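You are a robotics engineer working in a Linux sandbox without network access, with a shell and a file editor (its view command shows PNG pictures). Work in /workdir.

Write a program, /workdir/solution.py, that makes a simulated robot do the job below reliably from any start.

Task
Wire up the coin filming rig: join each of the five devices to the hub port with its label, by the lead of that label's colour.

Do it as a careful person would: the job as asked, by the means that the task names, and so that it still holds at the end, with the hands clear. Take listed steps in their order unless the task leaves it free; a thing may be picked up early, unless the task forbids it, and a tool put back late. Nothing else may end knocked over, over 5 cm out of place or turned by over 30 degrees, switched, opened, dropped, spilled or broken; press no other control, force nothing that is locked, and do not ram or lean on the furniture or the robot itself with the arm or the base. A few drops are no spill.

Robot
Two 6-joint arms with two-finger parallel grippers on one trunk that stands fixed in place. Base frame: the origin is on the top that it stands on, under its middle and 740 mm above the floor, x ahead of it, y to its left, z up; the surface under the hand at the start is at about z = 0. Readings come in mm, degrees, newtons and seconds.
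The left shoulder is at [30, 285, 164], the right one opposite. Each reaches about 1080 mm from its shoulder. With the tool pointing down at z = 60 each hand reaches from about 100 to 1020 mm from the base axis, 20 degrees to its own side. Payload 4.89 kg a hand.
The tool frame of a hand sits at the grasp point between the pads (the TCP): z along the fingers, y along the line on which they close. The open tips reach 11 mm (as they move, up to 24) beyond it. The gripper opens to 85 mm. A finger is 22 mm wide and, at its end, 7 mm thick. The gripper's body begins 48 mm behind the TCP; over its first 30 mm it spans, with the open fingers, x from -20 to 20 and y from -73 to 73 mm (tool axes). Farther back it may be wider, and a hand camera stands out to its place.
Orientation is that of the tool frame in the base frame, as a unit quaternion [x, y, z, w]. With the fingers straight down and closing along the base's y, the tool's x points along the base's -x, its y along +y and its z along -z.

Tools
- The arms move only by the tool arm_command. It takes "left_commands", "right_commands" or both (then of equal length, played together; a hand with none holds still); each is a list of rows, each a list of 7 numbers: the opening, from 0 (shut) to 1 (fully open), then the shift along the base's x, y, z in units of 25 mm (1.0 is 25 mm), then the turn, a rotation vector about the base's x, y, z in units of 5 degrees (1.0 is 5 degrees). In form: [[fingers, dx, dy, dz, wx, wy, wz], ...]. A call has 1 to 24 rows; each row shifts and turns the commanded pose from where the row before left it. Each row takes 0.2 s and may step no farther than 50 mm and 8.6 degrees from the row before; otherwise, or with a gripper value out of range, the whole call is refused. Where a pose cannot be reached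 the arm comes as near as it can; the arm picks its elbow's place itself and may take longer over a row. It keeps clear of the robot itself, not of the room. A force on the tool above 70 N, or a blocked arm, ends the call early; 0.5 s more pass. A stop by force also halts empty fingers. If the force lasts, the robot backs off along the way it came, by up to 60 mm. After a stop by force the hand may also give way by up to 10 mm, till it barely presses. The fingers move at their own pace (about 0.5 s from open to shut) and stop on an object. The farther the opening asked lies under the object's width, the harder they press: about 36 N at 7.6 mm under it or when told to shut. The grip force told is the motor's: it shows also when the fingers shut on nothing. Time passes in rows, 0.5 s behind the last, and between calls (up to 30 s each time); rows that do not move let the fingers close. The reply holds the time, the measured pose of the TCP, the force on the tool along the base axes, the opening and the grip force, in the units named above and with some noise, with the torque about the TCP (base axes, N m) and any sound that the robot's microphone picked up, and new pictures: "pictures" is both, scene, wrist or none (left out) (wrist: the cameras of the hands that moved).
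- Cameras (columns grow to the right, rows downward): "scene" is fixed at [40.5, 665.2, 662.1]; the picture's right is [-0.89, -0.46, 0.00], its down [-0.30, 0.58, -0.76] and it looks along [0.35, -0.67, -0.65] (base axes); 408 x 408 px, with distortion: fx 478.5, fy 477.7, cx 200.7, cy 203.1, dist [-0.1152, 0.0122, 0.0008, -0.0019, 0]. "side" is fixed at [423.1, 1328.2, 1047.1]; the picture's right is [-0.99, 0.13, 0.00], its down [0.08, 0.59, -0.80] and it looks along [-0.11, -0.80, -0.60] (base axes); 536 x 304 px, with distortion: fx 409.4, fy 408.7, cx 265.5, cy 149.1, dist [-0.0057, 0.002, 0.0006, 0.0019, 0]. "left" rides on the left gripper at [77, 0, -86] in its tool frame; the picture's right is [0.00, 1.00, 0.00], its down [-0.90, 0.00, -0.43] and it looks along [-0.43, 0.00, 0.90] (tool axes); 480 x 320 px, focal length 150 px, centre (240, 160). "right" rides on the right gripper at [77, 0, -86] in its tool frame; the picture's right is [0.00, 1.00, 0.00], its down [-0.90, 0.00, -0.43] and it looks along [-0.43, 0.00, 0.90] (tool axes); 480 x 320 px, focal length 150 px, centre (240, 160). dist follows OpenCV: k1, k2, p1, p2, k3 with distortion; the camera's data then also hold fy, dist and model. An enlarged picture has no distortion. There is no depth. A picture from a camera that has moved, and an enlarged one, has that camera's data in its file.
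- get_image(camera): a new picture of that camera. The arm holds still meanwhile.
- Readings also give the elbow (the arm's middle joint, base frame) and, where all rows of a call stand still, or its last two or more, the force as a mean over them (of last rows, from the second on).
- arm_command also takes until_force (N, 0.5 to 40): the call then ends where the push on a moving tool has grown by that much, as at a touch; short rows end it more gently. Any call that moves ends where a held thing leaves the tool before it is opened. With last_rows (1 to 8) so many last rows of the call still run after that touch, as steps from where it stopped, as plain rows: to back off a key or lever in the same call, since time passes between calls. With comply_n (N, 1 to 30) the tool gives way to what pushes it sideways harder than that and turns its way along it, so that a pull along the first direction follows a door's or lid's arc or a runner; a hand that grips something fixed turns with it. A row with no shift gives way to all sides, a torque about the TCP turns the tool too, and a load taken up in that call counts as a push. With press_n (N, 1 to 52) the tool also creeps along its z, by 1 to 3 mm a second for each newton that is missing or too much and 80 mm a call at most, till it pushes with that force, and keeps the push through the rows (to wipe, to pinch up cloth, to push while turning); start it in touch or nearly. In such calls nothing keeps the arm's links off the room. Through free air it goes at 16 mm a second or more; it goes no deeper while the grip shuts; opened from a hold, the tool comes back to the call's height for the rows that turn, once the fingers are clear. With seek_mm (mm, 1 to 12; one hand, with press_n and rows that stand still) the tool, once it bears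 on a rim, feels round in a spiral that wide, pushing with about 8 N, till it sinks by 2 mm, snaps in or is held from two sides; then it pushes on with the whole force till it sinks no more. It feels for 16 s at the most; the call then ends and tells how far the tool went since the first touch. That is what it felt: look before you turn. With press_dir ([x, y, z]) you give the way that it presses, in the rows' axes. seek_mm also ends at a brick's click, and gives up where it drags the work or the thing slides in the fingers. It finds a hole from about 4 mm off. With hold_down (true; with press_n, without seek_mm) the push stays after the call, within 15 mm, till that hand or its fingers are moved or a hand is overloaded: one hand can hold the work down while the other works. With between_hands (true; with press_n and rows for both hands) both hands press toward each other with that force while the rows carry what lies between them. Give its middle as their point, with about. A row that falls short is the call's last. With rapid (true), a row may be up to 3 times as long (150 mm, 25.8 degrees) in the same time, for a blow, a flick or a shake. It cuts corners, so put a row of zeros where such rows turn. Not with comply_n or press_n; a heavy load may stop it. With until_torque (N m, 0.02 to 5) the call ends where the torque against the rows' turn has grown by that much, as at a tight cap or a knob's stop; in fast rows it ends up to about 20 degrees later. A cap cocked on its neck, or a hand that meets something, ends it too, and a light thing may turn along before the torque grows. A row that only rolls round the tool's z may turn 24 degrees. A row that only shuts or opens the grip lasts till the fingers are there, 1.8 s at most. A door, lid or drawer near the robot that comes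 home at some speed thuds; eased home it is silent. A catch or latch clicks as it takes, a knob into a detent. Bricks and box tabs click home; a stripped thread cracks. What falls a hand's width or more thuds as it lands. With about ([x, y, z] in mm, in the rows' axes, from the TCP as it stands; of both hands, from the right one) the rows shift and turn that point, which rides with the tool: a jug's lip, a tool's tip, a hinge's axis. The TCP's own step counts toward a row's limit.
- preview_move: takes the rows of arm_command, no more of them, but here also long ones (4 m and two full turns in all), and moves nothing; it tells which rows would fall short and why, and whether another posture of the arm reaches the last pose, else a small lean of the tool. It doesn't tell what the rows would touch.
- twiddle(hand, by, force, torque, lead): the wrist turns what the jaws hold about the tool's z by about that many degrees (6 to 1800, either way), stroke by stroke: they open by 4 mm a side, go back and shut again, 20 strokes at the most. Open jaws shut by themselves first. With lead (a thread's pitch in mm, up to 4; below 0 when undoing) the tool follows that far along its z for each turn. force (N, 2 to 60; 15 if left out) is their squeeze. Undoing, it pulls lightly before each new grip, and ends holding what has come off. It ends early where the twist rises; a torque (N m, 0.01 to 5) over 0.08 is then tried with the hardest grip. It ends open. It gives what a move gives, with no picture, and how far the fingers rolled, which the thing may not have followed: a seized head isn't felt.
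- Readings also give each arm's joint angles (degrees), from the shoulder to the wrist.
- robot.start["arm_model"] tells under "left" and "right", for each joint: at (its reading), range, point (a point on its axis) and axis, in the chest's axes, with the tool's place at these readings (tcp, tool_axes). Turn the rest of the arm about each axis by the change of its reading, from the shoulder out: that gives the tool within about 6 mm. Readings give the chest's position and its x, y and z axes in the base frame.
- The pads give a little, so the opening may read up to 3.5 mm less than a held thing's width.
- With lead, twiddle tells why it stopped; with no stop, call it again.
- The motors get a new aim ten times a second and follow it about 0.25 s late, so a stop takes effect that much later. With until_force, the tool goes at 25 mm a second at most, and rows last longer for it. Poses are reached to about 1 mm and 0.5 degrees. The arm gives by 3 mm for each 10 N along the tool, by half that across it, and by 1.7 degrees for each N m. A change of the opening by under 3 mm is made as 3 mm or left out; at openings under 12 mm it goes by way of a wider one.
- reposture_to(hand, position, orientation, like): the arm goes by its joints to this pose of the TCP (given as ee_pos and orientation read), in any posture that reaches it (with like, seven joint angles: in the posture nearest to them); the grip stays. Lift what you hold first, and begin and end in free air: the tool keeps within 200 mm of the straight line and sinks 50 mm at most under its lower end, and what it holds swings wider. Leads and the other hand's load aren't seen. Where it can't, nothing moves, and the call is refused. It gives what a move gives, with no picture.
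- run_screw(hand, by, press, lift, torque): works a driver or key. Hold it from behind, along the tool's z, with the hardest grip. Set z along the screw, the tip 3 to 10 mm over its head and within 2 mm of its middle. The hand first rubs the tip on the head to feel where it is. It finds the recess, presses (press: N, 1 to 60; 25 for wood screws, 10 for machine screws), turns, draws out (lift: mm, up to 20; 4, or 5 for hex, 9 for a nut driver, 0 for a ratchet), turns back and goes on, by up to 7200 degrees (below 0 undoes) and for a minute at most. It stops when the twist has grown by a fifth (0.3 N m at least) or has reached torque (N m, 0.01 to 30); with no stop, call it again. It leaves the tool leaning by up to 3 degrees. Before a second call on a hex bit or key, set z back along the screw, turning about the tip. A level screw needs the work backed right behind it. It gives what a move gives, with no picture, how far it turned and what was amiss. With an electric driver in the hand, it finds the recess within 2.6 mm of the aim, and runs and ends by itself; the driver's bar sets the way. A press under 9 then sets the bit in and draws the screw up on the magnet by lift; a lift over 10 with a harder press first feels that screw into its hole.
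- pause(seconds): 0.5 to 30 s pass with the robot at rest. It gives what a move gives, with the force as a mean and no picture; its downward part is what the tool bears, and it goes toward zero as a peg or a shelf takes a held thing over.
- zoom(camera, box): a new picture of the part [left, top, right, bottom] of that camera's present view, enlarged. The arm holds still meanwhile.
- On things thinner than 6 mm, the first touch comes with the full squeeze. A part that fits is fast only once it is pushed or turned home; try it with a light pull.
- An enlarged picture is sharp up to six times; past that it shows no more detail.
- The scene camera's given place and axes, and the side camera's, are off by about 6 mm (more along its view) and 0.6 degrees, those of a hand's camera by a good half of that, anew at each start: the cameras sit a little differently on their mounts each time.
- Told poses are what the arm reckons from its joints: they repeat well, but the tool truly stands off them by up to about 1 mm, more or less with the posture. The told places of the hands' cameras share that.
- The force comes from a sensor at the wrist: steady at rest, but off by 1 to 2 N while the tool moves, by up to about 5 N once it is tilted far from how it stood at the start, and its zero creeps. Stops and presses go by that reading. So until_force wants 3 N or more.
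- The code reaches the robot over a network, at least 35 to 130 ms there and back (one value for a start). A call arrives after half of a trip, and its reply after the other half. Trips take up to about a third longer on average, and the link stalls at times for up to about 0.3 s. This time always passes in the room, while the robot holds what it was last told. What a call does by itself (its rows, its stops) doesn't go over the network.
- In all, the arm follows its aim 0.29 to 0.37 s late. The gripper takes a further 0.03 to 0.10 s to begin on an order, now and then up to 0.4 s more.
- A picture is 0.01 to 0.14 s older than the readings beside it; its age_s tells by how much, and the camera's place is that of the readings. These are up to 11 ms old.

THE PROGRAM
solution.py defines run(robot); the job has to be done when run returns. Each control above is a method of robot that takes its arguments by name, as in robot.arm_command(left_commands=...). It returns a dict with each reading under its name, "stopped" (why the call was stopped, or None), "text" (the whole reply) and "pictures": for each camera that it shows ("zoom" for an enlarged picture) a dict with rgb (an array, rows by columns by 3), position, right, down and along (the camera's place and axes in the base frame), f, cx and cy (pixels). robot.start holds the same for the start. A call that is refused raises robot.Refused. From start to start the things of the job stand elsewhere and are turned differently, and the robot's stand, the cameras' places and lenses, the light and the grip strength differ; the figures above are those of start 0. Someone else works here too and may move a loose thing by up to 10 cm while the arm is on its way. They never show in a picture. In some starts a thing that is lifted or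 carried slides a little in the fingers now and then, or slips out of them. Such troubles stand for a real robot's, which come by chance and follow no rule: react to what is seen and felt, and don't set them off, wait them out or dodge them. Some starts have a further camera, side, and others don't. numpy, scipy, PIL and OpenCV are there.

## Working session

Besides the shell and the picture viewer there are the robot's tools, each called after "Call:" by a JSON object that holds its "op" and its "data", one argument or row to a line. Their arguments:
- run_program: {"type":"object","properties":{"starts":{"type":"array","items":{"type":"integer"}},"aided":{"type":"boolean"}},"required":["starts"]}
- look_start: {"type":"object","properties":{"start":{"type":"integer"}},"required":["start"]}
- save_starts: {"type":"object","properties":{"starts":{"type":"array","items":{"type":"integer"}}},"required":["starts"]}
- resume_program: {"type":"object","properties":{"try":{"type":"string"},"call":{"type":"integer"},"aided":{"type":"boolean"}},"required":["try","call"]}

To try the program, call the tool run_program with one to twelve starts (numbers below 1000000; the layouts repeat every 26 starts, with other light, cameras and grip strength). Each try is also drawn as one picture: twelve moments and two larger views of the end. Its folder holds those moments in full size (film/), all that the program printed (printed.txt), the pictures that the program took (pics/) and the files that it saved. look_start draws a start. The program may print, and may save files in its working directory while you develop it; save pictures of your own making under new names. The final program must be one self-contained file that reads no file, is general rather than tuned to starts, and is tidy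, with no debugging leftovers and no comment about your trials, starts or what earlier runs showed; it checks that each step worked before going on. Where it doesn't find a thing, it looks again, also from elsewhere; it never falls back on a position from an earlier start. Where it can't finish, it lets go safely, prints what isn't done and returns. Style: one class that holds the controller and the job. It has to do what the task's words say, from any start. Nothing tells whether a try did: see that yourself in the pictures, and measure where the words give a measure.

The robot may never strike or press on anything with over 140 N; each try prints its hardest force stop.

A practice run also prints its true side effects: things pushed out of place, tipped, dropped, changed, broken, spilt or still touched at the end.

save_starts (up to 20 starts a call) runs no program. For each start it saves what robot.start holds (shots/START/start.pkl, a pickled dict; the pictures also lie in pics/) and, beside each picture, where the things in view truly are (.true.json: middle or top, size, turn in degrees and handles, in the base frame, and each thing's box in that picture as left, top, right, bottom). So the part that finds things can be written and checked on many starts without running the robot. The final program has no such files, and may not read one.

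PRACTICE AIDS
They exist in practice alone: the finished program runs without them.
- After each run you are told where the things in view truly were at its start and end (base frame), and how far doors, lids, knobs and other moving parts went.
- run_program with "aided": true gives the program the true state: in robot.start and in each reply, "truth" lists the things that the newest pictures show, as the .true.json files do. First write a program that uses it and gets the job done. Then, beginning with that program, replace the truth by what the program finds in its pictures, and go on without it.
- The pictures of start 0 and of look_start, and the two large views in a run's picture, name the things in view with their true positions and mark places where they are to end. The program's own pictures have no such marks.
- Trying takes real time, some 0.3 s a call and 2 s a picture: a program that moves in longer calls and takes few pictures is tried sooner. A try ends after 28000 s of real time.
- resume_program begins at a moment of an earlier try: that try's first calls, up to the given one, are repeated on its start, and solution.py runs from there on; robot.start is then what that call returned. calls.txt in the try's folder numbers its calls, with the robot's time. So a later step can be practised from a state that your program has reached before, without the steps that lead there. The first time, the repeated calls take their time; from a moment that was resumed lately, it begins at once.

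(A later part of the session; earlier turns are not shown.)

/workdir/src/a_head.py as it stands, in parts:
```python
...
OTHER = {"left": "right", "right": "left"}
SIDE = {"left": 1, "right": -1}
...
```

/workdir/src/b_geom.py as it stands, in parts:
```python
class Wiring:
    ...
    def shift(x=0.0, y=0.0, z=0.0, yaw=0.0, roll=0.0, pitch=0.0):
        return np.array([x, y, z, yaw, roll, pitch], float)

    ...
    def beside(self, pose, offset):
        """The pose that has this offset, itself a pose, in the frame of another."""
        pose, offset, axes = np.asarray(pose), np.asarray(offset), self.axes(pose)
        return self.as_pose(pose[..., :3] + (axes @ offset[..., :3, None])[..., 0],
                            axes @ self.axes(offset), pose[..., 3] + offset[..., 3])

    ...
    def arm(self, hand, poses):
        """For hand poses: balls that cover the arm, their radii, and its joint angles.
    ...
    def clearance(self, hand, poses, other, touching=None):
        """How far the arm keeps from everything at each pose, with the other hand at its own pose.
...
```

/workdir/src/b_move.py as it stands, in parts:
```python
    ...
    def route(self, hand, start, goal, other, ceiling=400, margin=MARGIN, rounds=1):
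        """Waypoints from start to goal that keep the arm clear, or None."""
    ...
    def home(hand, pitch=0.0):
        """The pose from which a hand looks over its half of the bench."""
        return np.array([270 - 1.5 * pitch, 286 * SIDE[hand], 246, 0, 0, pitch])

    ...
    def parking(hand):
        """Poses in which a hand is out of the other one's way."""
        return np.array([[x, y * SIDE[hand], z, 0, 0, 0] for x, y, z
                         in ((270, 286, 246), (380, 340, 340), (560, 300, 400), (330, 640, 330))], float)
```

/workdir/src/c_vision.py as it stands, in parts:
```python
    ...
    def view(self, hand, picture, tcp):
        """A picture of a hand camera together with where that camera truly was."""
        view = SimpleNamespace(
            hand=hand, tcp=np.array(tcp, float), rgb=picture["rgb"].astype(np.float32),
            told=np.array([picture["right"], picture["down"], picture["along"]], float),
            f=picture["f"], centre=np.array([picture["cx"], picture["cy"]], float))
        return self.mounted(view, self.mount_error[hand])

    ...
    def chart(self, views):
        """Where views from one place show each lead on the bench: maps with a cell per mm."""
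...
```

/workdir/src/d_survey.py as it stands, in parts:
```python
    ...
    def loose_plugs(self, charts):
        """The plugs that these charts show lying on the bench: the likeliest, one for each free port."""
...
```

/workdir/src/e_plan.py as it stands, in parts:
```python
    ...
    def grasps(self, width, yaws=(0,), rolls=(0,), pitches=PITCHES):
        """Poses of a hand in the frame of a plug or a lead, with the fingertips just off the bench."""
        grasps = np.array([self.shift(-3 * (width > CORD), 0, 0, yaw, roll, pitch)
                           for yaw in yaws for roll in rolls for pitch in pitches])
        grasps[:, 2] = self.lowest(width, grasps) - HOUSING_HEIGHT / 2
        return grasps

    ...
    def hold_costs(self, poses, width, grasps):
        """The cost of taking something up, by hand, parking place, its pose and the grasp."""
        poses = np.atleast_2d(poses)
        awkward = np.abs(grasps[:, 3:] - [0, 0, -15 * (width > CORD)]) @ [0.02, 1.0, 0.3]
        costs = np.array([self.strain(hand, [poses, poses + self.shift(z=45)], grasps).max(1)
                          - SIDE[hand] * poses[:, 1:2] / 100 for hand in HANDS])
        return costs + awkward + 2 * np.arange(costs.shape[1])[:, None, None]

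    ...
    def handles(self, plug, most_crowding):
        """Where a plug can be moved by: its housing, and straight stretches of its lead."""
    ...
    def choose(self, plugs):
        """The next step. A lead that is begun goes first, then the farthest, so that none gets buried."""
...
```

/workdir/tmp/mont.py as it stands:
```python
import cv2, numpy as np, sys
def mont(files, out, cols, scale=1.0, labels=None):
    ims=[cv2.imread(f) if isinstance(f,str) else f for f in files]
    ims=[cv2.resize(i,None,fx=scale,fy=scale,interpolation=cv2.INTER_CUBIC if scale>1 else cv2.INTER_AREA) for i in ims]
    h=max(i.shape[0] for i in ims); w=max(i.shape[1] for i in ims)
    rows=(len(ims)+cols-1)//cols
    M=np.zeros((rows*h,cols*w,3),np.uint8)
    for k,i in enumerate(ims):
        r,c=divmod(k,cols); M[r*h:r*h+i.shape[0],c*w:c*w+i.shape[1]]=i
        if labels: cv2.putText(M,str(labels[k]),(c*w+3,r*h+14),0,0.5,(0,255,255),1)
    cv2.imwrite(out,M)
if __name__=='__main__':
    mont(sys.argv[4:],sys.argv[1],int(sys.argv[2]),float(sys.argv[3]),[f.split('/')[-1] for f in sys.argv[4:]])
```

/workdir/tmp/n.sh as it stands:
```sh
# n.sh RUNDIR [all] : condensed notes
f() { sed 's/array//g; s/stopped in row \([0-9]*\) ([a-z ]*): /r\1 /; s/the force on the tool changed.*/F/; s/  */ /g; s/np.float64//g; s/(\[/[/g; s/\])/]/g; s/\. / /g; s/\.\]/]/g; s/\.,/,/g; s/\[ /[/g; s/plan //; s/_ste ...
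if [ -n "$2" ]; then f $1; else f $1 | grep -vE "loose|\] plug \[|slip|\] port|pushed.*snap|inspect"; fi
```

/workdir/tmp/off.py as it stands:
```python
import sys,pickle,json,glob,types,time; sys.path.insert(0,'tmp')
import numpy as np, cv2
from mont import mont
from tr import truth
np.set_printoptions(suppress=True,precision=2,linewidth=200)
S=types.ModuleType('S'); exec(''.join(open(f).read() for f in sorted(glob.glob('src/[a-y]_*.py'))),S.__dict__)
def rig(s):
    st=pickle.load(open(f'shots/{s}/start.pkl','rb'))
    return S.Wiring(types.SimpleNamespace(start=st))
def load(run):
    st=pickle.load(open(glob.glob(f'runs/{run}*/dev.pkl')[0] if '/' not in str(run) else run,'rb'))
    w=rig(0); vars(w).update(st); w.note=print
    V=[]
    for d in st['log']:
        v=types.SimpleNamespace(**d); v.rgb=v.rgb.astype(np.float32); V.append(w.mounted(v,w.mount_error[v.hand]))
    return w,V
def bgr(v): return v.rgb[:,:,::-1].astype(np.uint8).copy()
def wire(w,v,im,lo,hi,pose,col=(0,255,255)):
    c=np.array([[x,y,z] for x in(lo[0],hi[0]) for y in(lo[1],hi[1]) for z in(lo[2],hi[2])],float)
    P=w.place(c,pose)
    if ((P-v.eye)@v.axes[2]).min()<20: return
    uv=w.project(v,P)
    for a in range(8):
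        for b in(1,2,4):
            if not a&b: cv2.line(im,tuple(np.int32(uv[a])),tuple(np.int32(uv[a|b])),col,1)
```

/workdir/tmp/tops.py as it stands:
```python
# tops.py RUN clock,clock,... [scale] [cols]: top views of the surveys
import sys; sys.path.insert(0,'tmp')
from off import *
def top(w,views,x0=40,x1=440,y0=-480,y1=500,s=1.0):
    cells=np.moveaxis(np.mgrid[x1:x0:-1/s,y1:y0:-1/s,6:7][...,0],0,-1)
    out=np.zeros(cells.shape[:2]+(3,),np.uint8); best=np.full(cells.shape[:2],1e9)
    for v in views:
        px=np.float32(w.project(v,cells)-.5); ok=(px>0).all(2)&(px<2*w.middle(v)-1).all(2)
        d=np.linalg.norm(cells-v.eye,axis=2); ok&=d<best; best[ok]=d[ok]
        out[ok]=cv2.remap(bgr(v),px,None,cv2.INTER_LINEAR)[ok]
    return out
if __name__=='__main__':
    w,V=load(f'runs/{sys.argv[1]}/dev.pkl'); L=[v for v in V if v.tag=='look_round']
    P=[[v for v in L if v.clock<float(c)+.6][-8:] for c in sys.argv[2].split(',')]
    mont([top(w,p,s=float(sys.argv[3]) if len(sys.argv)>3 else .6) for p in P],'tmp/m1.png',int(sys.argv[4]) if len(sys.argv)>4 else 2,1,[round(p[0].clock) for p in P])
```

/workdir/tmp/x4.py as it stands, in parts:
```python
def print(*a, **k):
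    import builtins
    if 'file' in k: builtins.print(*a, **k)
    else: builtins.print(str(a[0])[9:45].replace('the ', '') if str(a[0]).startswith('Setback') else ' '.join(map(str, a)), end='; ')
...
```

View /workdir/tmp/m1.png

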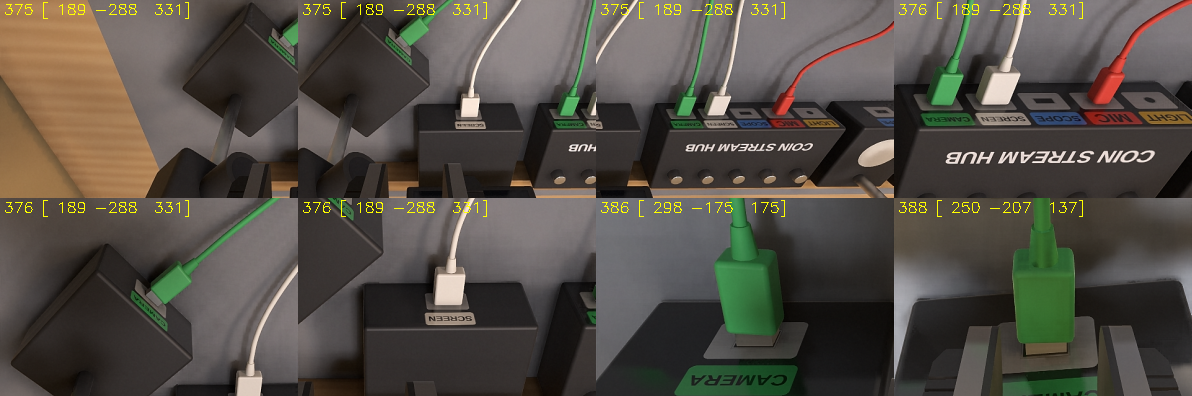

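```bash
cd /workdir; cat > tmp/st.py <<'E'
import glob,re,sys,numpy as np
rows=[]
for f in sorted(sum((glob.glob(f'runs/{p}_*/notes.txt') for p in sys.argv[1:]),[])):
    L=open(f).read().splitlines(); bench=None; cur=None
    for l in L:
        m=re.search(r"\} \[\s*([\d.]+)",l)
        if m: bench=float(m.group(1))
        m=re.search(r"plan plug_step (\w+) (\w+).*'(left|right)', array\(\[(.*?)\]",l)
        if m: cur=(*m.groups()[:3],m.group(4).split(',')[-1].strip()); rec=None
        if 'inspect' in l: cur=None
        if cur and '] port' in l:
            v=np.array(re.findall(r'\[(.*?)\]',l)[1].split(),float); rec=dict(run=f[5:-10].replace('start',''),t=l[1:l.index(']')],cur=cur,gap=(bench or 415)-v[0],yaw=v[3],P=[]); rows.append(rec)
        if cur and rec and 'pushed' in l:
            v=np.array(re.findall(r'\[(.*?)\]',l)[1].split(),float); rec['P'].append((v.round(1).tolist(),'snap' in l))
rows=[r for r in rows if r['P']]
loose=lambda r:r['gap']>5 or abs(r['yaw'])>2.5
for c in ('yellow','red','blue','white','green'):
    for k in (False,True):
        R=[r for r in rows if r['cur'][0]==c and loose(r)==k]
        print(c,'loose box' if k else 'at rail',len(R),'first fails',sum(not r['P'][0][1] for r in R),'all fail',sum(not any(p[1] for p in r['P']) for r in R))
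for r in rows:
    if not r['P'][0][1]: print(r['run'],r['t'],*r['cur'],f"gap {r['gap']:.0f} yaw {r['yaw']:.0f}",*[f"({p[0][0]},{p[0][1]},{p[0][2]}|{p[0][5]}){'S' if p[1] else ''}" for p in r['P']])
E
python3 tmp/st.py 02[3-9] 030 034 038
```

```text
yellow at rail 60 first fails 0 all fail 0
yellow loose box 32 first fails 1 all fail 1
red at rail 91 first fails 12 all fail 7
red loose box 8 first fails 2 all fail 2
blue at rail 89 first fails 5 all fail 5
blue loose box 8 first fails 1 all fail 0
white at rail 73 first fails 3 all fail 1
white loose box 20 first fails 2 all fail 1
green at rail 63 first fails 3 all fail 2
green loose box 30 first fails 1 all fail 1
025_1 337 red red left -8. gap 0 yaw 0 (-0.0,0.1,-1.0|0.4) (0.5,0.3,-1.3|1.5)
025_1 360 red red left -8. gap 5 yaw 1 (-5.6,-0.4,1.2|0.1)
025_2 66 red red left -15. gap 1 yaw 1 (-3.0,-0.2,-1.2|0.9) (-3.0,-0.1,-1.2|0.8)
025_2 89 red red left -15. gap 6 yaw 1 (-6.5,-0.4,1.2|0.4)
025_2 109 red red left -15. gap -0 yaw 1 (-6.2,-0.2,-3.7|1.5) (-6.0,-0.1,-3.8|1.1)
025_2 198 white white right -15. gap 7 yaw -1 (6.4,-0.6,-2.2|1.3) (6.5,-0.7,-1.9|1.7)
025_3 63 white hub right -25. gap 2 yaw 0 (-7.7,-0.8,-0.6|0.7)
025_3 157 red hub left -15. gap 2 yaw -0 (-3.1,0.1,0.5|0.6) (-2.8,0.1,0.9|1.8)
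025_3 180 red hub left -15. gap 2 yaw -0 (-2.4,-0.2,0.4|0.4) (-2.3,-0.1,0.6|1.3)
025_3 203 red hub left -15. gap 4 yaw 0 (-9.8,0.4,-3.0|1.3)
025_3 224 red hub left -15. gap 2 yaw -0 (-2.4,0.6,0.3|0.6) (1.9,0.5,-0.1|1.0)S
025_4 305 blue blue right -20. gap 1 yaw 0 (-4.3,0.6,-0.4|0.6) (-4.5,0.6,-0.2|1.2)
025_4 327 blue blue right -20. gap 0 yaw 1 (-8.2,0.8,2.6|0.5)
028_15 261 white white right -15. gap 6 yaw -5 (-0.5,-2.8,-2.0|0.7) (4.2,-3.0,-2.2|0.8)S
028_9 872 red hub left -11. gap 0 yaw -1 (-2.7,-0.6,0.4|1.0) (-2.7,-0.2,0.5|1.0) (-1.9,-0.2,0.9|3.3)
030_16 110 red red left -11. gap 1 yaw 0 (-3.0,-0.2,-1.1|0.4) (-0.1,0.4,-1.2|1.3) (2.4,0.5,-1.4|1.2)S
030_19 292 blue blue left -15. gap 21 yaw -0 (20.7,-0.6,-2.3|1.3) (22.4,-0.8,-2.2|2.2)S
030_21 524 green hub right -6. gap 0 yaw 0 (-2.1,0.3,-1.3|0.2) (0.3,-0.3,-0.4|1.2)S
030_25 350 yellow yellow right -8. gap 53 yaw 5 (27.6,-0.1,-0.3|0.7) (27.7,-0.3,-0.3|0.5) (27.7,-0.3,-0.3|0.5)
030_9 839 red red left -11. gap 1 yaw 1 (-2.1,0.1,-0.0|0.5) (0.6,0.1,-0.0|0.8)S
034_110 296 green green left -8. gap 38 yaw 1 (15.0,0.6,-0.1|0.3) (15.1,0.6,-0.2|0.3) (15.1,0.6,-0.2|0.3)
034_115 68 white hub right -15. gap 1 yaw 0 (-7.6,-0.9,0.6|0.2) (1.4,0.2,-0.2|0.7)S
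034_115 433 green hub left -15. gap 0 yaw 1 (-11.9,-0.6,0.2|0.6)
034_115 457 green hub left -15. gap -0 yaw 1 (-12.7,-0.8,1.3|0.2)
034_120 1549 white white left -15. gap -1 yaw -1 (-4.9,0.1,-0.6|0.7) (-2.5,-0.1,-0.3|1.0) (-0.5,0.2,0.7|5.0)S
034_121 237 red hub left -15. gap 1 yaw 0 (-5.3,0.8,-1.4|1.2) (-5.2,0.8,-1.3|1.0) (0.9,0.6,0.5|4.0)S
034_127 295 red hub left -15. gap 2 yaw -0 (-0.4,0.3,-1.8|1.0) (2.1,0.4,-1.6|1.8)S
038_270 362 blue blue left -15. gap 1 yaw 0 (-6.3,-0.5,-0.7|0.3)
038_270 385 blue blue left -15. gap 1 yaw 0 (-4.7,-0.5,1.2|0.8)
038_270 408 blue blue left -15. gap 1 yaw 0 (0.7,0.7,-4.7|1.6) (5.8,0.8,-7.8|3.3) (5.9,0.9,-7.7|3.8)
```

```bash
cd /workdir; grep -E "^\[(29[0-9]|30[0-9]|31[0-9]|32[0-9])\]" runs/034_start110/notes.txt | grep -v inspect | cut -c1-220;  grep -E "^\[(35[0-9]|36[0-9]|37[0-9])\]" runs/030_start25/notes.txt | grep -v inspect | cut -c1-220; cat > tmp/t11.py <<'E'
import sys; sys.path.insert(0,'tmp')
from off import *
for run,hand,y,xs,ps in (('034_start110','left',-366,(364,379,402,408),(-8,-11,-15)),('038_start260','left',-372,(388,402,408),(-11,-15)),('030_start25','right',None,(349,377,402,408),(-8,-11,-15))):
    w,V=load(f'runs/{run}/dev.pkl'); name='green' if hand=='left' else 'yellow'; y=w.boxes[name][1]; print(run,w.boxes[name][[0,1,3]])
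    for p in ps:
        for x in xs:
            pose=w.beside(w.shift(x,y,26),w.grasps(16,pitches=(p,))[0])
            print(p,x,w.arm(hand,pose)[2][0].round(),w.clearance(hand,pose,w.parking(S.OTHER[hand]),name)[:,0].round())
E
python3 tmp/t11.py
```

```text
[296] port [ 377.47 -368.59   26.      1.08] [1.24 1.35 0.25] 0.94
[296] slip [0.13 0.1 ] [-0.19  0.25]
[311] pushed [14.96  0.64 -0.1  -0.05 -0.07  0.33]  [-7.4, 0.3, 0.3]
[314] entered True 0.02 [-3.7, -0.2, 1.5]
[321] pushed [15.06  0.59 -0.2  -0.06 -0.19  0.33]  [-8.2, 0.6, 2.5]
[322] pushed [15.06  0.59 -0.2  -0.06 -0.19  0.33]  [-8.6, 0.4, 2.4]
[325] SETBACK the green plug does not go into the video camera
[350] port [362.51 319.83  26.     4.57] [ 0.67  0.44 -0.08] 1.0
[350] slip [-0.12 -0.06] [0.4  0.44]
[366] pushed [27.62 -0.09 -0.32 -0.08  0.05  0.66]  [-6.7, -1.7, 0.9]
[369] entered True -0.43 [-2.9, -0.7, 1.2]
[375] pushed [27.74 -0.26 -0.31 -0.07  0.16  0.54]  [-5.1, 1.1, 1.1]
[376] pushed [27.74 -0.26 -0.31 -0.07  0.16  0.54]  [-5.0, 1.1, 1.2]
[379] SETBACK the yellow plug does not go into the ring light
034_start110 [ 413.95 -367.76    0.47]
-8 364 [ 62.  55.  54. 113.  97.  62.] [-57.  10.  20. -31.]
-8 379 [ 61.  56.  52. 112.  97.  61.] [-52.   0.  25. -17.]
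-8 402 [ 60.  57.  49. 111.  97.  60.] [-38. -12.   7.   5.]
-8 408 [ 60.  58.  49. 111.  97.  59.] [-33. -13.   5.   5.]
-11 364 [ 63.  55.  55. 115. 100.  63.] [-59.  14.  14. -34.]
-11 379 [ 62.  56.  54. 114. 100.  62.] [-56.  11.  21. -20.]
-11 402 [ 61.  57.  51. 113. 100.  60.] [-48.  -3.  11.   1.]
-11 408 [ 60.  57.  51. 113. 100.  60.] [-44.  -6.   7.   7.]
-15 364 [ 64.  54.  57. 118. 103.  63.] [-53.   6.   6. -46.]
-15 379 [ 63.  55.  56. 118. 103.  62.] [-55.  13.  13. -34.]
-15 402 [ 62.  56.  53. 117. 103.  61.] [-52.  11.  18. -14.]
-15 408 [ 61.  57.  53. 117. 103.  61.] [-52.   7.  13.  -9.]
038_start260 [ 415.67 -373.03   -0.88]
-11 388 [ 62.  57.  51. 113. 100.  61.] [-58.   6.  24. -12.]
-11 402 [ 61.  58.  50. 113. 100.  60.] [-50.  -2.  12.   1.]
-11 408 [ 61.  58.  49. 112. 100.  60.] [-46.  -5.   8.   6.]
-15 388 [ 63.  56.  53. 116. 103.  62.] [-52.  17.  17. -27.]
-15 402 [ 62.  57.  52. 116. 103.  61.] [-56.  12.  20. -15.]
-15 408 [ 62.  57.  51. 116. 103.  61.] [-55.   8.  14. -10.]
030_start25 [413.97 326.47   2.96]
-8 349 [ 62.  49.  66. 119.  97.  62.] [-47.  18.  18. -43.]
-8 377 [ 60.  50.  64. 118.  97.  60.] [-50.  -0.  29. -18.]
-8 402 [ 58.  51.  61. 117.  97.  58.] [-37. -13.  12.   6.]
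-8 408 [ 58.  52.  60. 117.  97.  58.] [-32. -15.   7.   7.]
-11 349 [ 63.  49.  67. 121. 100.  62.] [-54.  13.  13. -46.]
-11 377 [ 61.  50.  65. 120. 100.  60.] [-46.  11.  23. -21.]
-11 402 [ 59.  51.  63. 119.  99.  59.] [-45.  -5.  14.   2.]
-11 408 [ 59.  51.  62. 119.  99.  58.] [-42.  -8.   9.   8.]
-15 349 [ 64.  48.  69. 124. 103.  63.] [-62.   7.   7. -48.]
-15 377 [ 62.  49.  67. 123. 103.  61.] [-49.  16.  16. -25.]
-15 402 [ 60.  51.  64. 123. 103.  60.] [-46.  10.  17.  -2.]
-15 408 [ 60.  51.  64. 122. 103.  59.] [-47.   6.  12.   3.]
```

```bash
cd /workdir; sh tmp/n.sh 038_start270 | cut -c1-150 | sed -n 1,60p
```

```text
[40] {'h': [415 60 -1] 'r': [416 320 1] 'y': [401 428 3] 'b': [416 220 -1] 'w': [415 -131 1] 'g': [415 -271 0]} [416.98 59.95] {left 'right'}
[45] plug red hub [334 313 119] 2.4 0.0 (12 left [0 0 -11] [270 -286] [334 313 119] [384 99 -1])
[90] plug red red [294 290 118] 2.4 0.07 (12 left [0 0 -8] [270 -286] [294 290 118] [384 319 1])
[134] plug white white [335 -238 -92] 1.98 0.0 (20 right [0 0 -15] [270 286] [335 -238 -92] [388 -131 1])
[175] plug white hub [375 -239 -58] 2.09 0.0 (20 right [0 0 -25] [270 286] [375 -239 -58] [388 22 -0])
[221] plug yellow hub [340 430 122] 2.4 0.0 (12 left [0 0 -15] [270 -286] [340 430 122] [388 136 -0])
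[269] plug yellow yellow [299 401 116] 2.4 0.0 (12 right [0 0 -8] [560 300] [299 401 116] [373 426 3])
[332] plug blue blue [228 -23 -119] 2.39 0.03 (17 left [0 0 -15] [270 -286] [228 -23 -119] [389 221 -1])
[372] pushed [-6.29 -0.51 -0.71 -0.19 -0.14 0.31] [0.0 -0.4 -0.5]
[375] entered False -4.15 [0.2 -0.9 -0.2]
[395] pushed [-4.7 -0.53 1.22 -0.14 -0.13 0.77] [-0.1 -0.8 -0.4]
[398] entered False -5.15 [-0.1 -0.7 0.3]
[418] pushed [0.69 0.72 -4.71 0.1 0.19 1.58] [-0.1 -0.8 -1.0]
[421] entered True -0.3 [-1.5 -1.1 0.5]
[428] pushed [5.83 0.81 -7.77 -0.12 0.33 3.31] [-28.6 -1.7 0.0]
[432] pushed [5.86 0.9 -7.73 -0.24 0.34 3.77] [-2.5 -2.3 -1.1]
[434] SETBACK the blue plug does not go into the microscope
[463] plug blue blue [235 -10 -110] 2.15 0.0 (17 left [0 0 -15] [270 -286] [235 -10 -110] [390 221 -1])
[509] plug blue hub [207 35 -94] 2.4 0.0 (17 left [0 0 -15] [270 -286] [207 35 -94] [389 59 0])
[553] shift green hub [173 -291 -57] 2.4 0.03 (5 left [0 0 10] [270 -286] [60 -121 -41] [142 -26 -41])
[582] plug green hub [175 -222 -96] 2.33 0.03 (16 left [0 0 -25] [270 -286] [175 -222 -96] [386 -17 0])
[628] shift green green [130 -251 -104] 2.38 0.03 (5 left [0 0 0] [270 -286] [164 -50 -101] [187 73 -101])
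[658] plug green green [158 -128 -99] 2.21 0.01 (16 left [0 0 -20] [380 -340] [158 -128 -99] [384 -271 0])
[717] shift red hub [384 81 -173] 1.37 0.47 None
[717] shift red hub [384 81 -173] 1.37 0.47 (12 left [180 0 -20] [270 -286] [384 81 -173] [312 27 -155])
[722] tilted 0.45 [380.47 88.21 14.96 -139.6 10.31 58.43] 0.55
[726] tilted 0.22 [381.54 82.8 14.15 -206.63 -2.3 3.78] 0.46
[726] lost [387.89 86.58 8.66 -168.77 -2.59 0.48] 0.22
[726] SETBACK the red plug is not as it was seen
[753] pushed [2.3 -0.55 0.11 -0.24 -0.31 0.02] [1.4 -4.2 -0.3]
[758] pushed [2.32 -0.51 0.22 -0.36 -0.41 1.3 ] [-1.4 -0.8 0.0]
[778] blocked 6.08
[778] SETBACK something lies beside the red lead
[788] shift red hub [412 89 8] 1.8 0.1 None
[788] shift red hub [412 89 8] 1.8 0.1 (5 left [0 0 0] [270 -286] [373 83 12] [291 106 25])
[794] SETBACK the red lead is not as it was seen
[813] blocked 5.48
[819] pushed [4.22 -0.28 -0.43 -0.02 0.01 1.57] [2.0 -1.2 0.2]
[824] pushed [4.27 -0.29 -0.36 -0.13 0.03 2.49] [-2.4 -2.1 -0.4]
[837] filled 10
```

```bash
cd /workdir; cat > tmp/t12.py <<'E'
import sys; sys.path.insert(0,'tmp')
from off import *
from tops import top
w,V=load('runs/038_start270/dev.pkl')
run='037_start270'
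zt=[float(l.split()[1]) for l in open(f'runs/{run}/calls.txt') if 'zoom' in l]
fs=sorted(glob.glob(f'runs/{run}/pics/*_zoom.json'),key=lambda f:int(f.split('/')[-1].split('_')[0]))
def mk(f,hand):
    d=json.load(open(f)); d['rgb']=cv2.imread(f[:-4]+'png')[:,:,::-1]
    told=np.array([d['right'],d['down'],d['along']])
    return w.view(hand,d,np.array(d['position'])-w.mount_place[hand]@told)
print([round(t) for t in zt[-48:]])
last=fs[-16:]
L=[mk(f,h) for f,h in zip(last,['left']*4+['right']*4+['left']*4+['right']*4)]
w.filled={p for p in w.filled if p[0]!='green'}; w.misses=[]; w.ajar=set(); w.pose={h:w.home(h) for h in S.HANDS}
ch=[w.chart(L[:4]),w.chart(L[4:8])]
im=top(w,L[:8],x0=-40,x1=440,y0=-480,y1=200,s=1.2); cv2.imwrite('tmp/m1.png',im)
plugs=w.loose_plugs(ch); print([(p.colour,p.pose[[0,1,3]].round(),round(p.quality,2)) for p in plugs])
w.choose(plugs)
for p in plugs:
    print(p.pose.round(),len(p.lead),p.lead[-1].round(),[(h.along,h.pose[:2].round(),round(h.costs.min())) for h in w.handles(p,np.inf)])
E
python3 tmp/t12.py
```

```text
[492, 492, 492, 492, 492, 492, 492, 492, 522, 522, 522, 522, 526, 526, 526, 526, 558, 558, 558, 558, 558, 558, 558, 558, 588, 588, 588, 588, 592, 592, 592, 592, 625, 625, 625, 625, 625, 625, 625, 625, 650, 650, 650, 650, 658, 658, 658, 658]
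[('green', array([ 173., -291.,  -56.]), np.float64(2.4)), ('green', array([ 135., -316.,  -57.]), np.float64(2.4))]
plan shift_step green hub [ 173. -291.  -56.] 2.3992565870285034 0.028953576 None
plan shift_step green green [ 135. -316.  -57.] 2.399999976158142 0.026317626 None
plan shift_step green hub [ 173. -291.  -56.] 2.3992565870285034 0.028953576 None
plan shift_step green green [ 135. -316.  -57.] 2.399999976158142 0.026317626 None
[ 173. -291.    6.  -56.    1.   -0.] 37 [  65. -123.    6.  -48.    0.    0.] [(70, array([ 135., -233.]), 27)]
[ 135. -316.    6.  -57.   -0.   -0.] 20 [  71. -221.    6.  -57.    0.    0.] [(70, array([  97., -258.]), 23), (115, array([  71., -221.]), 23)]
```

View /workdir/tmp/m1.png

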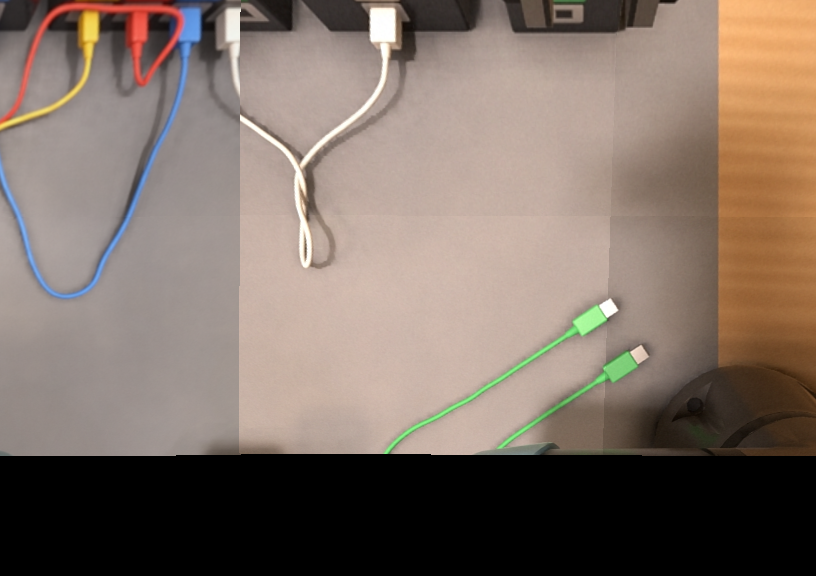

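```bash
cd /workdir; cat > tmp/t13.py <<'E'
import sys; sys.path.insert(0,'tmp')
from off import *
w,V=load('runs/038_start270/dev.pkl')
def show(pitches,rolls,parks=None,width=16):
    if parks: w.parking=lambda hand:np.array([[x,y*S.SIDE[hand],z,0,0,0] for x,y,z in parks],float)
    G=w.grasps(width,(0,180,-180),rolls,pitches)
    xs=range(260,39,-30); ys=range(-100,-581,-40)
    out=[]
    for x in xs:
        line=f'{x:4d} '
        for yaw in (-55,-90,-125):
            P=np.array([[x,y,6,yaw,0,0] for y in ys],float)
            c=w.hold_costs(P,width,G).min((1,3))
            line+=''.join('#' if np.hypot(x-60,y+420)<95 else 'B' if (a<1e9 and b<1e9) else 'L' if a<1e9 else 'R' if b<1e9 else '.' for a,b,y in zip(*c,ys))+'   '
        out.append(line)
    print('\n'.join(out)); print()
base=[(270, 286, 246), (380, 340, 340), (560, 300, 400), (330, 640, 330)]
show((-20,-10,0,10,20),(0,-8,8))
show((-40,-30,-20,-10,0,10,20,30,40),(0,-8,8))
show((-40,-30,-20,-10,0,10,20,30,40),(0,-8,8,-16,16))
print([w.clearance('right',np.array([x,-y,z,0,0,0.]),w.home('left'))[0].round() for x,y,z in base])
E
python3 tmp/t13.py
```

```text
 260 BBBBBBLLLL...   BBBBBBBLLL...   BBBBBBBBBL...   
 230 BBBBBLLL.....   BBBBLLLL.....   BBBBBBBBLL...   
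 200 BBBLLL.......   BBBLL........   BBBBLBLL.....   
 170 BBLL.........   BBLL.........   BBLLL........   
 140 BBLL...###...   BBLL...###...   BBLL...###...   
 110 BBL.L.#####..   BBLL..#####..   BBLL..#####..   
  80 L..LL.#####..   LBLL..#####..   LBLL..#####..   
  50 L.LLLL#####..   LLLLLL#####..   LBLLL.#####..   

 260 BBBBBBLLLL...   BBBBBBBBLLL..   BBBBBBBBBBR..   
 230 BBBBBLLL.....   BBBBBBBBLL...   BBBBBBBBBBL..   
 200 BBBBLLL......   BBBBBB.......   BBBBBBBBBLL..   
 170 BBBBLL.......   BBBBB........   BBBBBBBB.....   
 140 BBBB.L.###...   BBBBB..###...   BBBBBRR###...   
 110 BBL.LL#####..   BBBBLL#####..   BBBBB.#####..   
  80 L..LLL#####..   LBBBLL#####..   BBBBL.#####..   
  50 L.LLLL#####..   LLBBLL#####..   LBBBL.#####..   

 260 BBBBBBBBLLL..   BBBBBBBBBLL..   BBBBBBBBBBB..   
 230 BBBBBBBLL....   BBBBBBBBBLL..   BBBBBBBBBBL..   
 200 BBBBBLLL.....   BBBBBBBBLL...   BBBBBBBBBBL..   
 170 BBBBLLL......   BBBBBR.......   BBBBBBBB.L...   
 140 BBBBLL.###...   BBBBB..###...   BBBBBRR###...   
 110 BBBLLL#####..   BBBBBL#####..   BBBBB.#####..   
  80 LLLLLL#####..   BBBBBL#####..   BBBBB.#####..   
  50 LLLLLL#####..   LBBBLL#####..   LBBBLL#####..   

[np.float64(40.0), np.float64(18.0), np.float64(40.0), np.float64(-176.0)]
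```

```bash
cd /workdir; cat > tmp/t14.py <<'E'
import sys; sys.path.insert(0,'tmp')
from off import *
w,V=load('runs/038_start270/dev.pkl')
G=w.grasps(16,(0,180,-180),(0,),(-40,-20,0,20,40))
P=np.array([[x,y,6,yaw,0,0] for x in range(260,59,-40) for y in range(-180,-501,-40) for yaw in (-55,-90,-125) if np.hypot(x-60,y+420)>105],float)
H=w.beside(P[:,None,:],G).reshape(-1,6)
far=np.array([900,-300,600,0,0,0.])
free=w.clearance('left',H,np.array([560,-300,400,0,0,0.]))>-99
def ok(parks):
    r=np.full((len(parks),len(H)),-100.)
    r[:,free]=np.minimum(w.clearance('left',H[free],parks),w.clearance('left',H[free]+w.shift(z=45),parks))
    return (r.reshape(len(parks),len(P),-1).max(2)>5)
base=w.parking('right')[:3]; B=ok(base); print(len(P),B.sum(1),B.any(0).sum())
R=w.hold_costs(P,16,G).min((1,3))[1]<1e9; have=B.any(0)|R; print('with right',have.sum())
rng=np.random.default_rng(0)
C=np.c_[rng.uniform([100,-520,250],[620,150,720],(1500,3)).round(-1),np.zeros((1500,3))]
C=C[w.clearance('right',C,w.home('left'))>25][:260]; print(len(C))
O=np.vstack([ok(C[i:i+20]) for i in range(0,len(C),20)])
gain=(O&~have).sum(1)
for i in np.argsort(-gain)[:14]: print(C[i,:3],gain[i],O[i].sum(),w.arm('right',C[i])[2][0].round())
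E
time python3 tmp/t14.py
```

```text
123 [43 45 57] 58
with right 65
260
[140.  -0. 640.] 29 92 [61. 12. 22. 34. 90. 61.]
[140.  40. 620.] 29 92 [63. 15. 23. 38. 90. 63.]
[170. -20. 560.] 27 90 [56. -3. 55. 53. 90. 56.]
[200.  60. 520.] 27 90 [58.  6. 54. 60. 90. 58.]
[230.  30. 550.] 27 90 [53.  6. 48. 54. 90. 53.]
[190.  30. 570.] 27 90 [57.  6. 44. 51. 90. 57.]
[190.  20. 550.] 27 90 [57.  3. 52. 55. 90. 57.]
[180.  30. 570.] 27 90 [58.  6. 45. 51. 90. 58.]
[140. -60. 630.] 27 90 [56. -0. 39. 39. 90. 56.]
[220.  40. 600.] 26 89 [55. 14. 28. 42. 90. 55.]
[ 140. -100.  670.] 26 89 [52.  3. 25. 28. 90. 52.]
[280.  30. 460.] 25 88 [48.  2. 67. 70. 90. 48.]
[190.  60. 500.] 25 76 [59.  4. 59. 63. 90. 59.]
[220. -20. 550.] 25 88 [50. -1. 56. 55. 90. 50.]
real	0m13.637s
user	0m13.194s
sys	0m0.640s
```

```bash
cd /workdir; cat runs/02[5-9]_*/notes.txt runs/03[048]_*/notes.txt | grep "plan " | grep -v None | sed -E "s/.*'(left|right)', array\([^)]*\), array\(\[([^]]*)\].*/\1 \2/" | tr -s ' ' | sort | uniq -c; cat >> tmp/t14.py <<'E'
print('low')
C=np.array([[x,y,z,0,0,0] for x in (220,260,300,340,380) for y in (-100,-50,0,50) for z in (380,420,460,500)],float)
C=C[w.clearance('right',C,w.home('left'))>25]
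O=np.vstack([ok(C[i:i+20]) for i in range(0,len(C),20)])
gain=(O&~have).sum(1)
for i in np.argsort(-gain)[:16]:
    park=C[i]; n=0;m=0
    for k in np.flatnonzero(O[i]&~have)[::3]:
        poses=w.beside(P[k],G)+w.shift(z=45); c=np.minimum(w.clearance('left',poses,park),w.clearance('left',poses-w.shift(z=45),park)); g=poses[np.argmax(np.minimum(c,18)-.3*abs(G[:,5]))]
        m+=1; n+=w.route('left',w.home('left'),g,park,400,5,3) is not None
    print(C[i,:3],gain[i],O[i].sum(),n,m,w.route('right',w.home('right'),park,w.home('left'),400,5,3) is not None)
E
python3 tmp/t14.py | sed -n '/low/,$p'
```

```text
    391 left 270., -286.
      2 left 330., -640.
     26 left 380., -340.
     30 left 560., -300.
    247 right 270., 286.
     26 right 380., 340.
     23 right 560., 300.
low
[220.  50. 500.] 27 90 9 9 True
[220.   0. 500.] 26 89 9 9 True
[260.  50. 500.] 26 89 9 9 True
[260.  50. 460.] 26 82 9 9 True
[260.  50. 420.] 25 66 9 9 True
[300.  50. 420.] 25 80 9 9 True
[260.   0. 460.] 24 87 8 8 True
[260.   0. 500.] 24 87 8 8 True
[300.  50. 460.] 24 87 8 8 True
[300.  50. 500.] 24 87 8 8 True
[220.  50. 460.] 24 69 8 8 True
[300.   0. 460.] 23 86 8 8 True
[300.  50. 380.] 23 64 7 8 True
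[300.   0. 420.] 23 85 8 8 True
[300.   0. 380.] 23 72 8 8 True
[300. -50. 500.] 22 85 8 8 True
```

View /workdir/start0/pics/000_side.png

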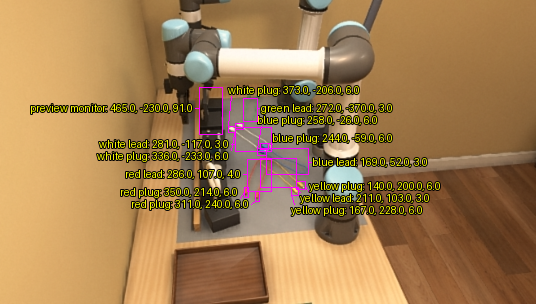

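```bash
cd /workdir; sh tmp/n.sh 038_start270 all | grep -v inspect | awk -F'[][]' '$2>330 && $2<500' | cut -c1-130; cat > tmp/t15.py <<'E'
import sys; sys.path.insert(0,'tmp')
from off import *
w,V=load(f'runs/{sys.argv[1]}/dev.pkl'); a,b=map(float,sys.argv[2:4])
vs=[v for v in V if a<v.clock<b and v.tag in('measure_plug','ends_in_hand','measure_port','measure_lead')][:12]
mont([bgr(v) for v in vs],'tmp/m1.png',4,.62,[f'{v.clock:.0f} {v.tag}' for v in vs])
E
python3 tmp/t15.py 038_start270 333 420
```

```text
[332] plug blue blue [228 -23 -119] 2.39 0.03 (17 left [0 0 -15] [270 -286] [228 -23 -119] [389 221 -1])
[340] loose [227.62 -24.41 5.09 -118.35 1.74 2.73] 1.0
[340] plug [227.68 -24.04 5.43 -118.65 0 1.37] 1.0
[362] port [415.75 218.93 26 0.4 ] [0.09 -1.15 1.63] 1.0
[362] slip [0.19 -0.25] [-0.14 0.17]
[372] pushed [-6.29 -0.51 -0.71 -0.19 -0.14 0.31] [0.0 -0.4 -0.5]
[375] entered False -4.15 [0.2 -0.9 -0.2]
[385] port [416.39 219.07 26 0.24] [0.64 0.14 -0.16] 1.0
[385] slip [-0.77 -2.1 ] [-0.14 0.17]
[395] pushed [-4.7 -0.53 1.22 -0.14 -0.13 0.77] [-0.1 -0.8 -0.4]
[398] entered False -5.15 [-0.1 -0.7 0.3]
[408] port [416.39 219.17 26 0.27] [0.01 0.1 0.03] 1.0
[408] slip [-2 -2.29] [-0.14 0.17]
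[418] pushed [0.69 0.72 -4.71 0.1 0.19 1.58] [-0.1 -0.8 -1.0]
[421] entered True -0.3 [-1.5 -1.1 0.5]
[428] pushed [5.83 0.81 -7.77 -0.12 0.33 3.31] [-28.6 -1.7 0.0]
[432] pushed [5.86 0.9 -7.73 -0.24 0.34 3.77] [-2.5 -2.3 -1.1]
[434] SETBACK the blue plug does not go into the microscope
[463] plug blue blue [235 -10 -110] 2.15 0.0 (17 left [0 0 -15] [270 -286] [235 -10 -110] [390 221 -1])
[471] loose [232.54 -15.9 5.47 -109.69 2.81 3.01] 0.93
[471] plug [232.55 -15.54 5.74 -110.23 0 0.87] 0.88
[492] port [416.21 219.21 26 0.3 ] [-0.44 -0.72 1.68] 1.0
[492] slip [0.12 -0.08] [-0.5 0.23]
```

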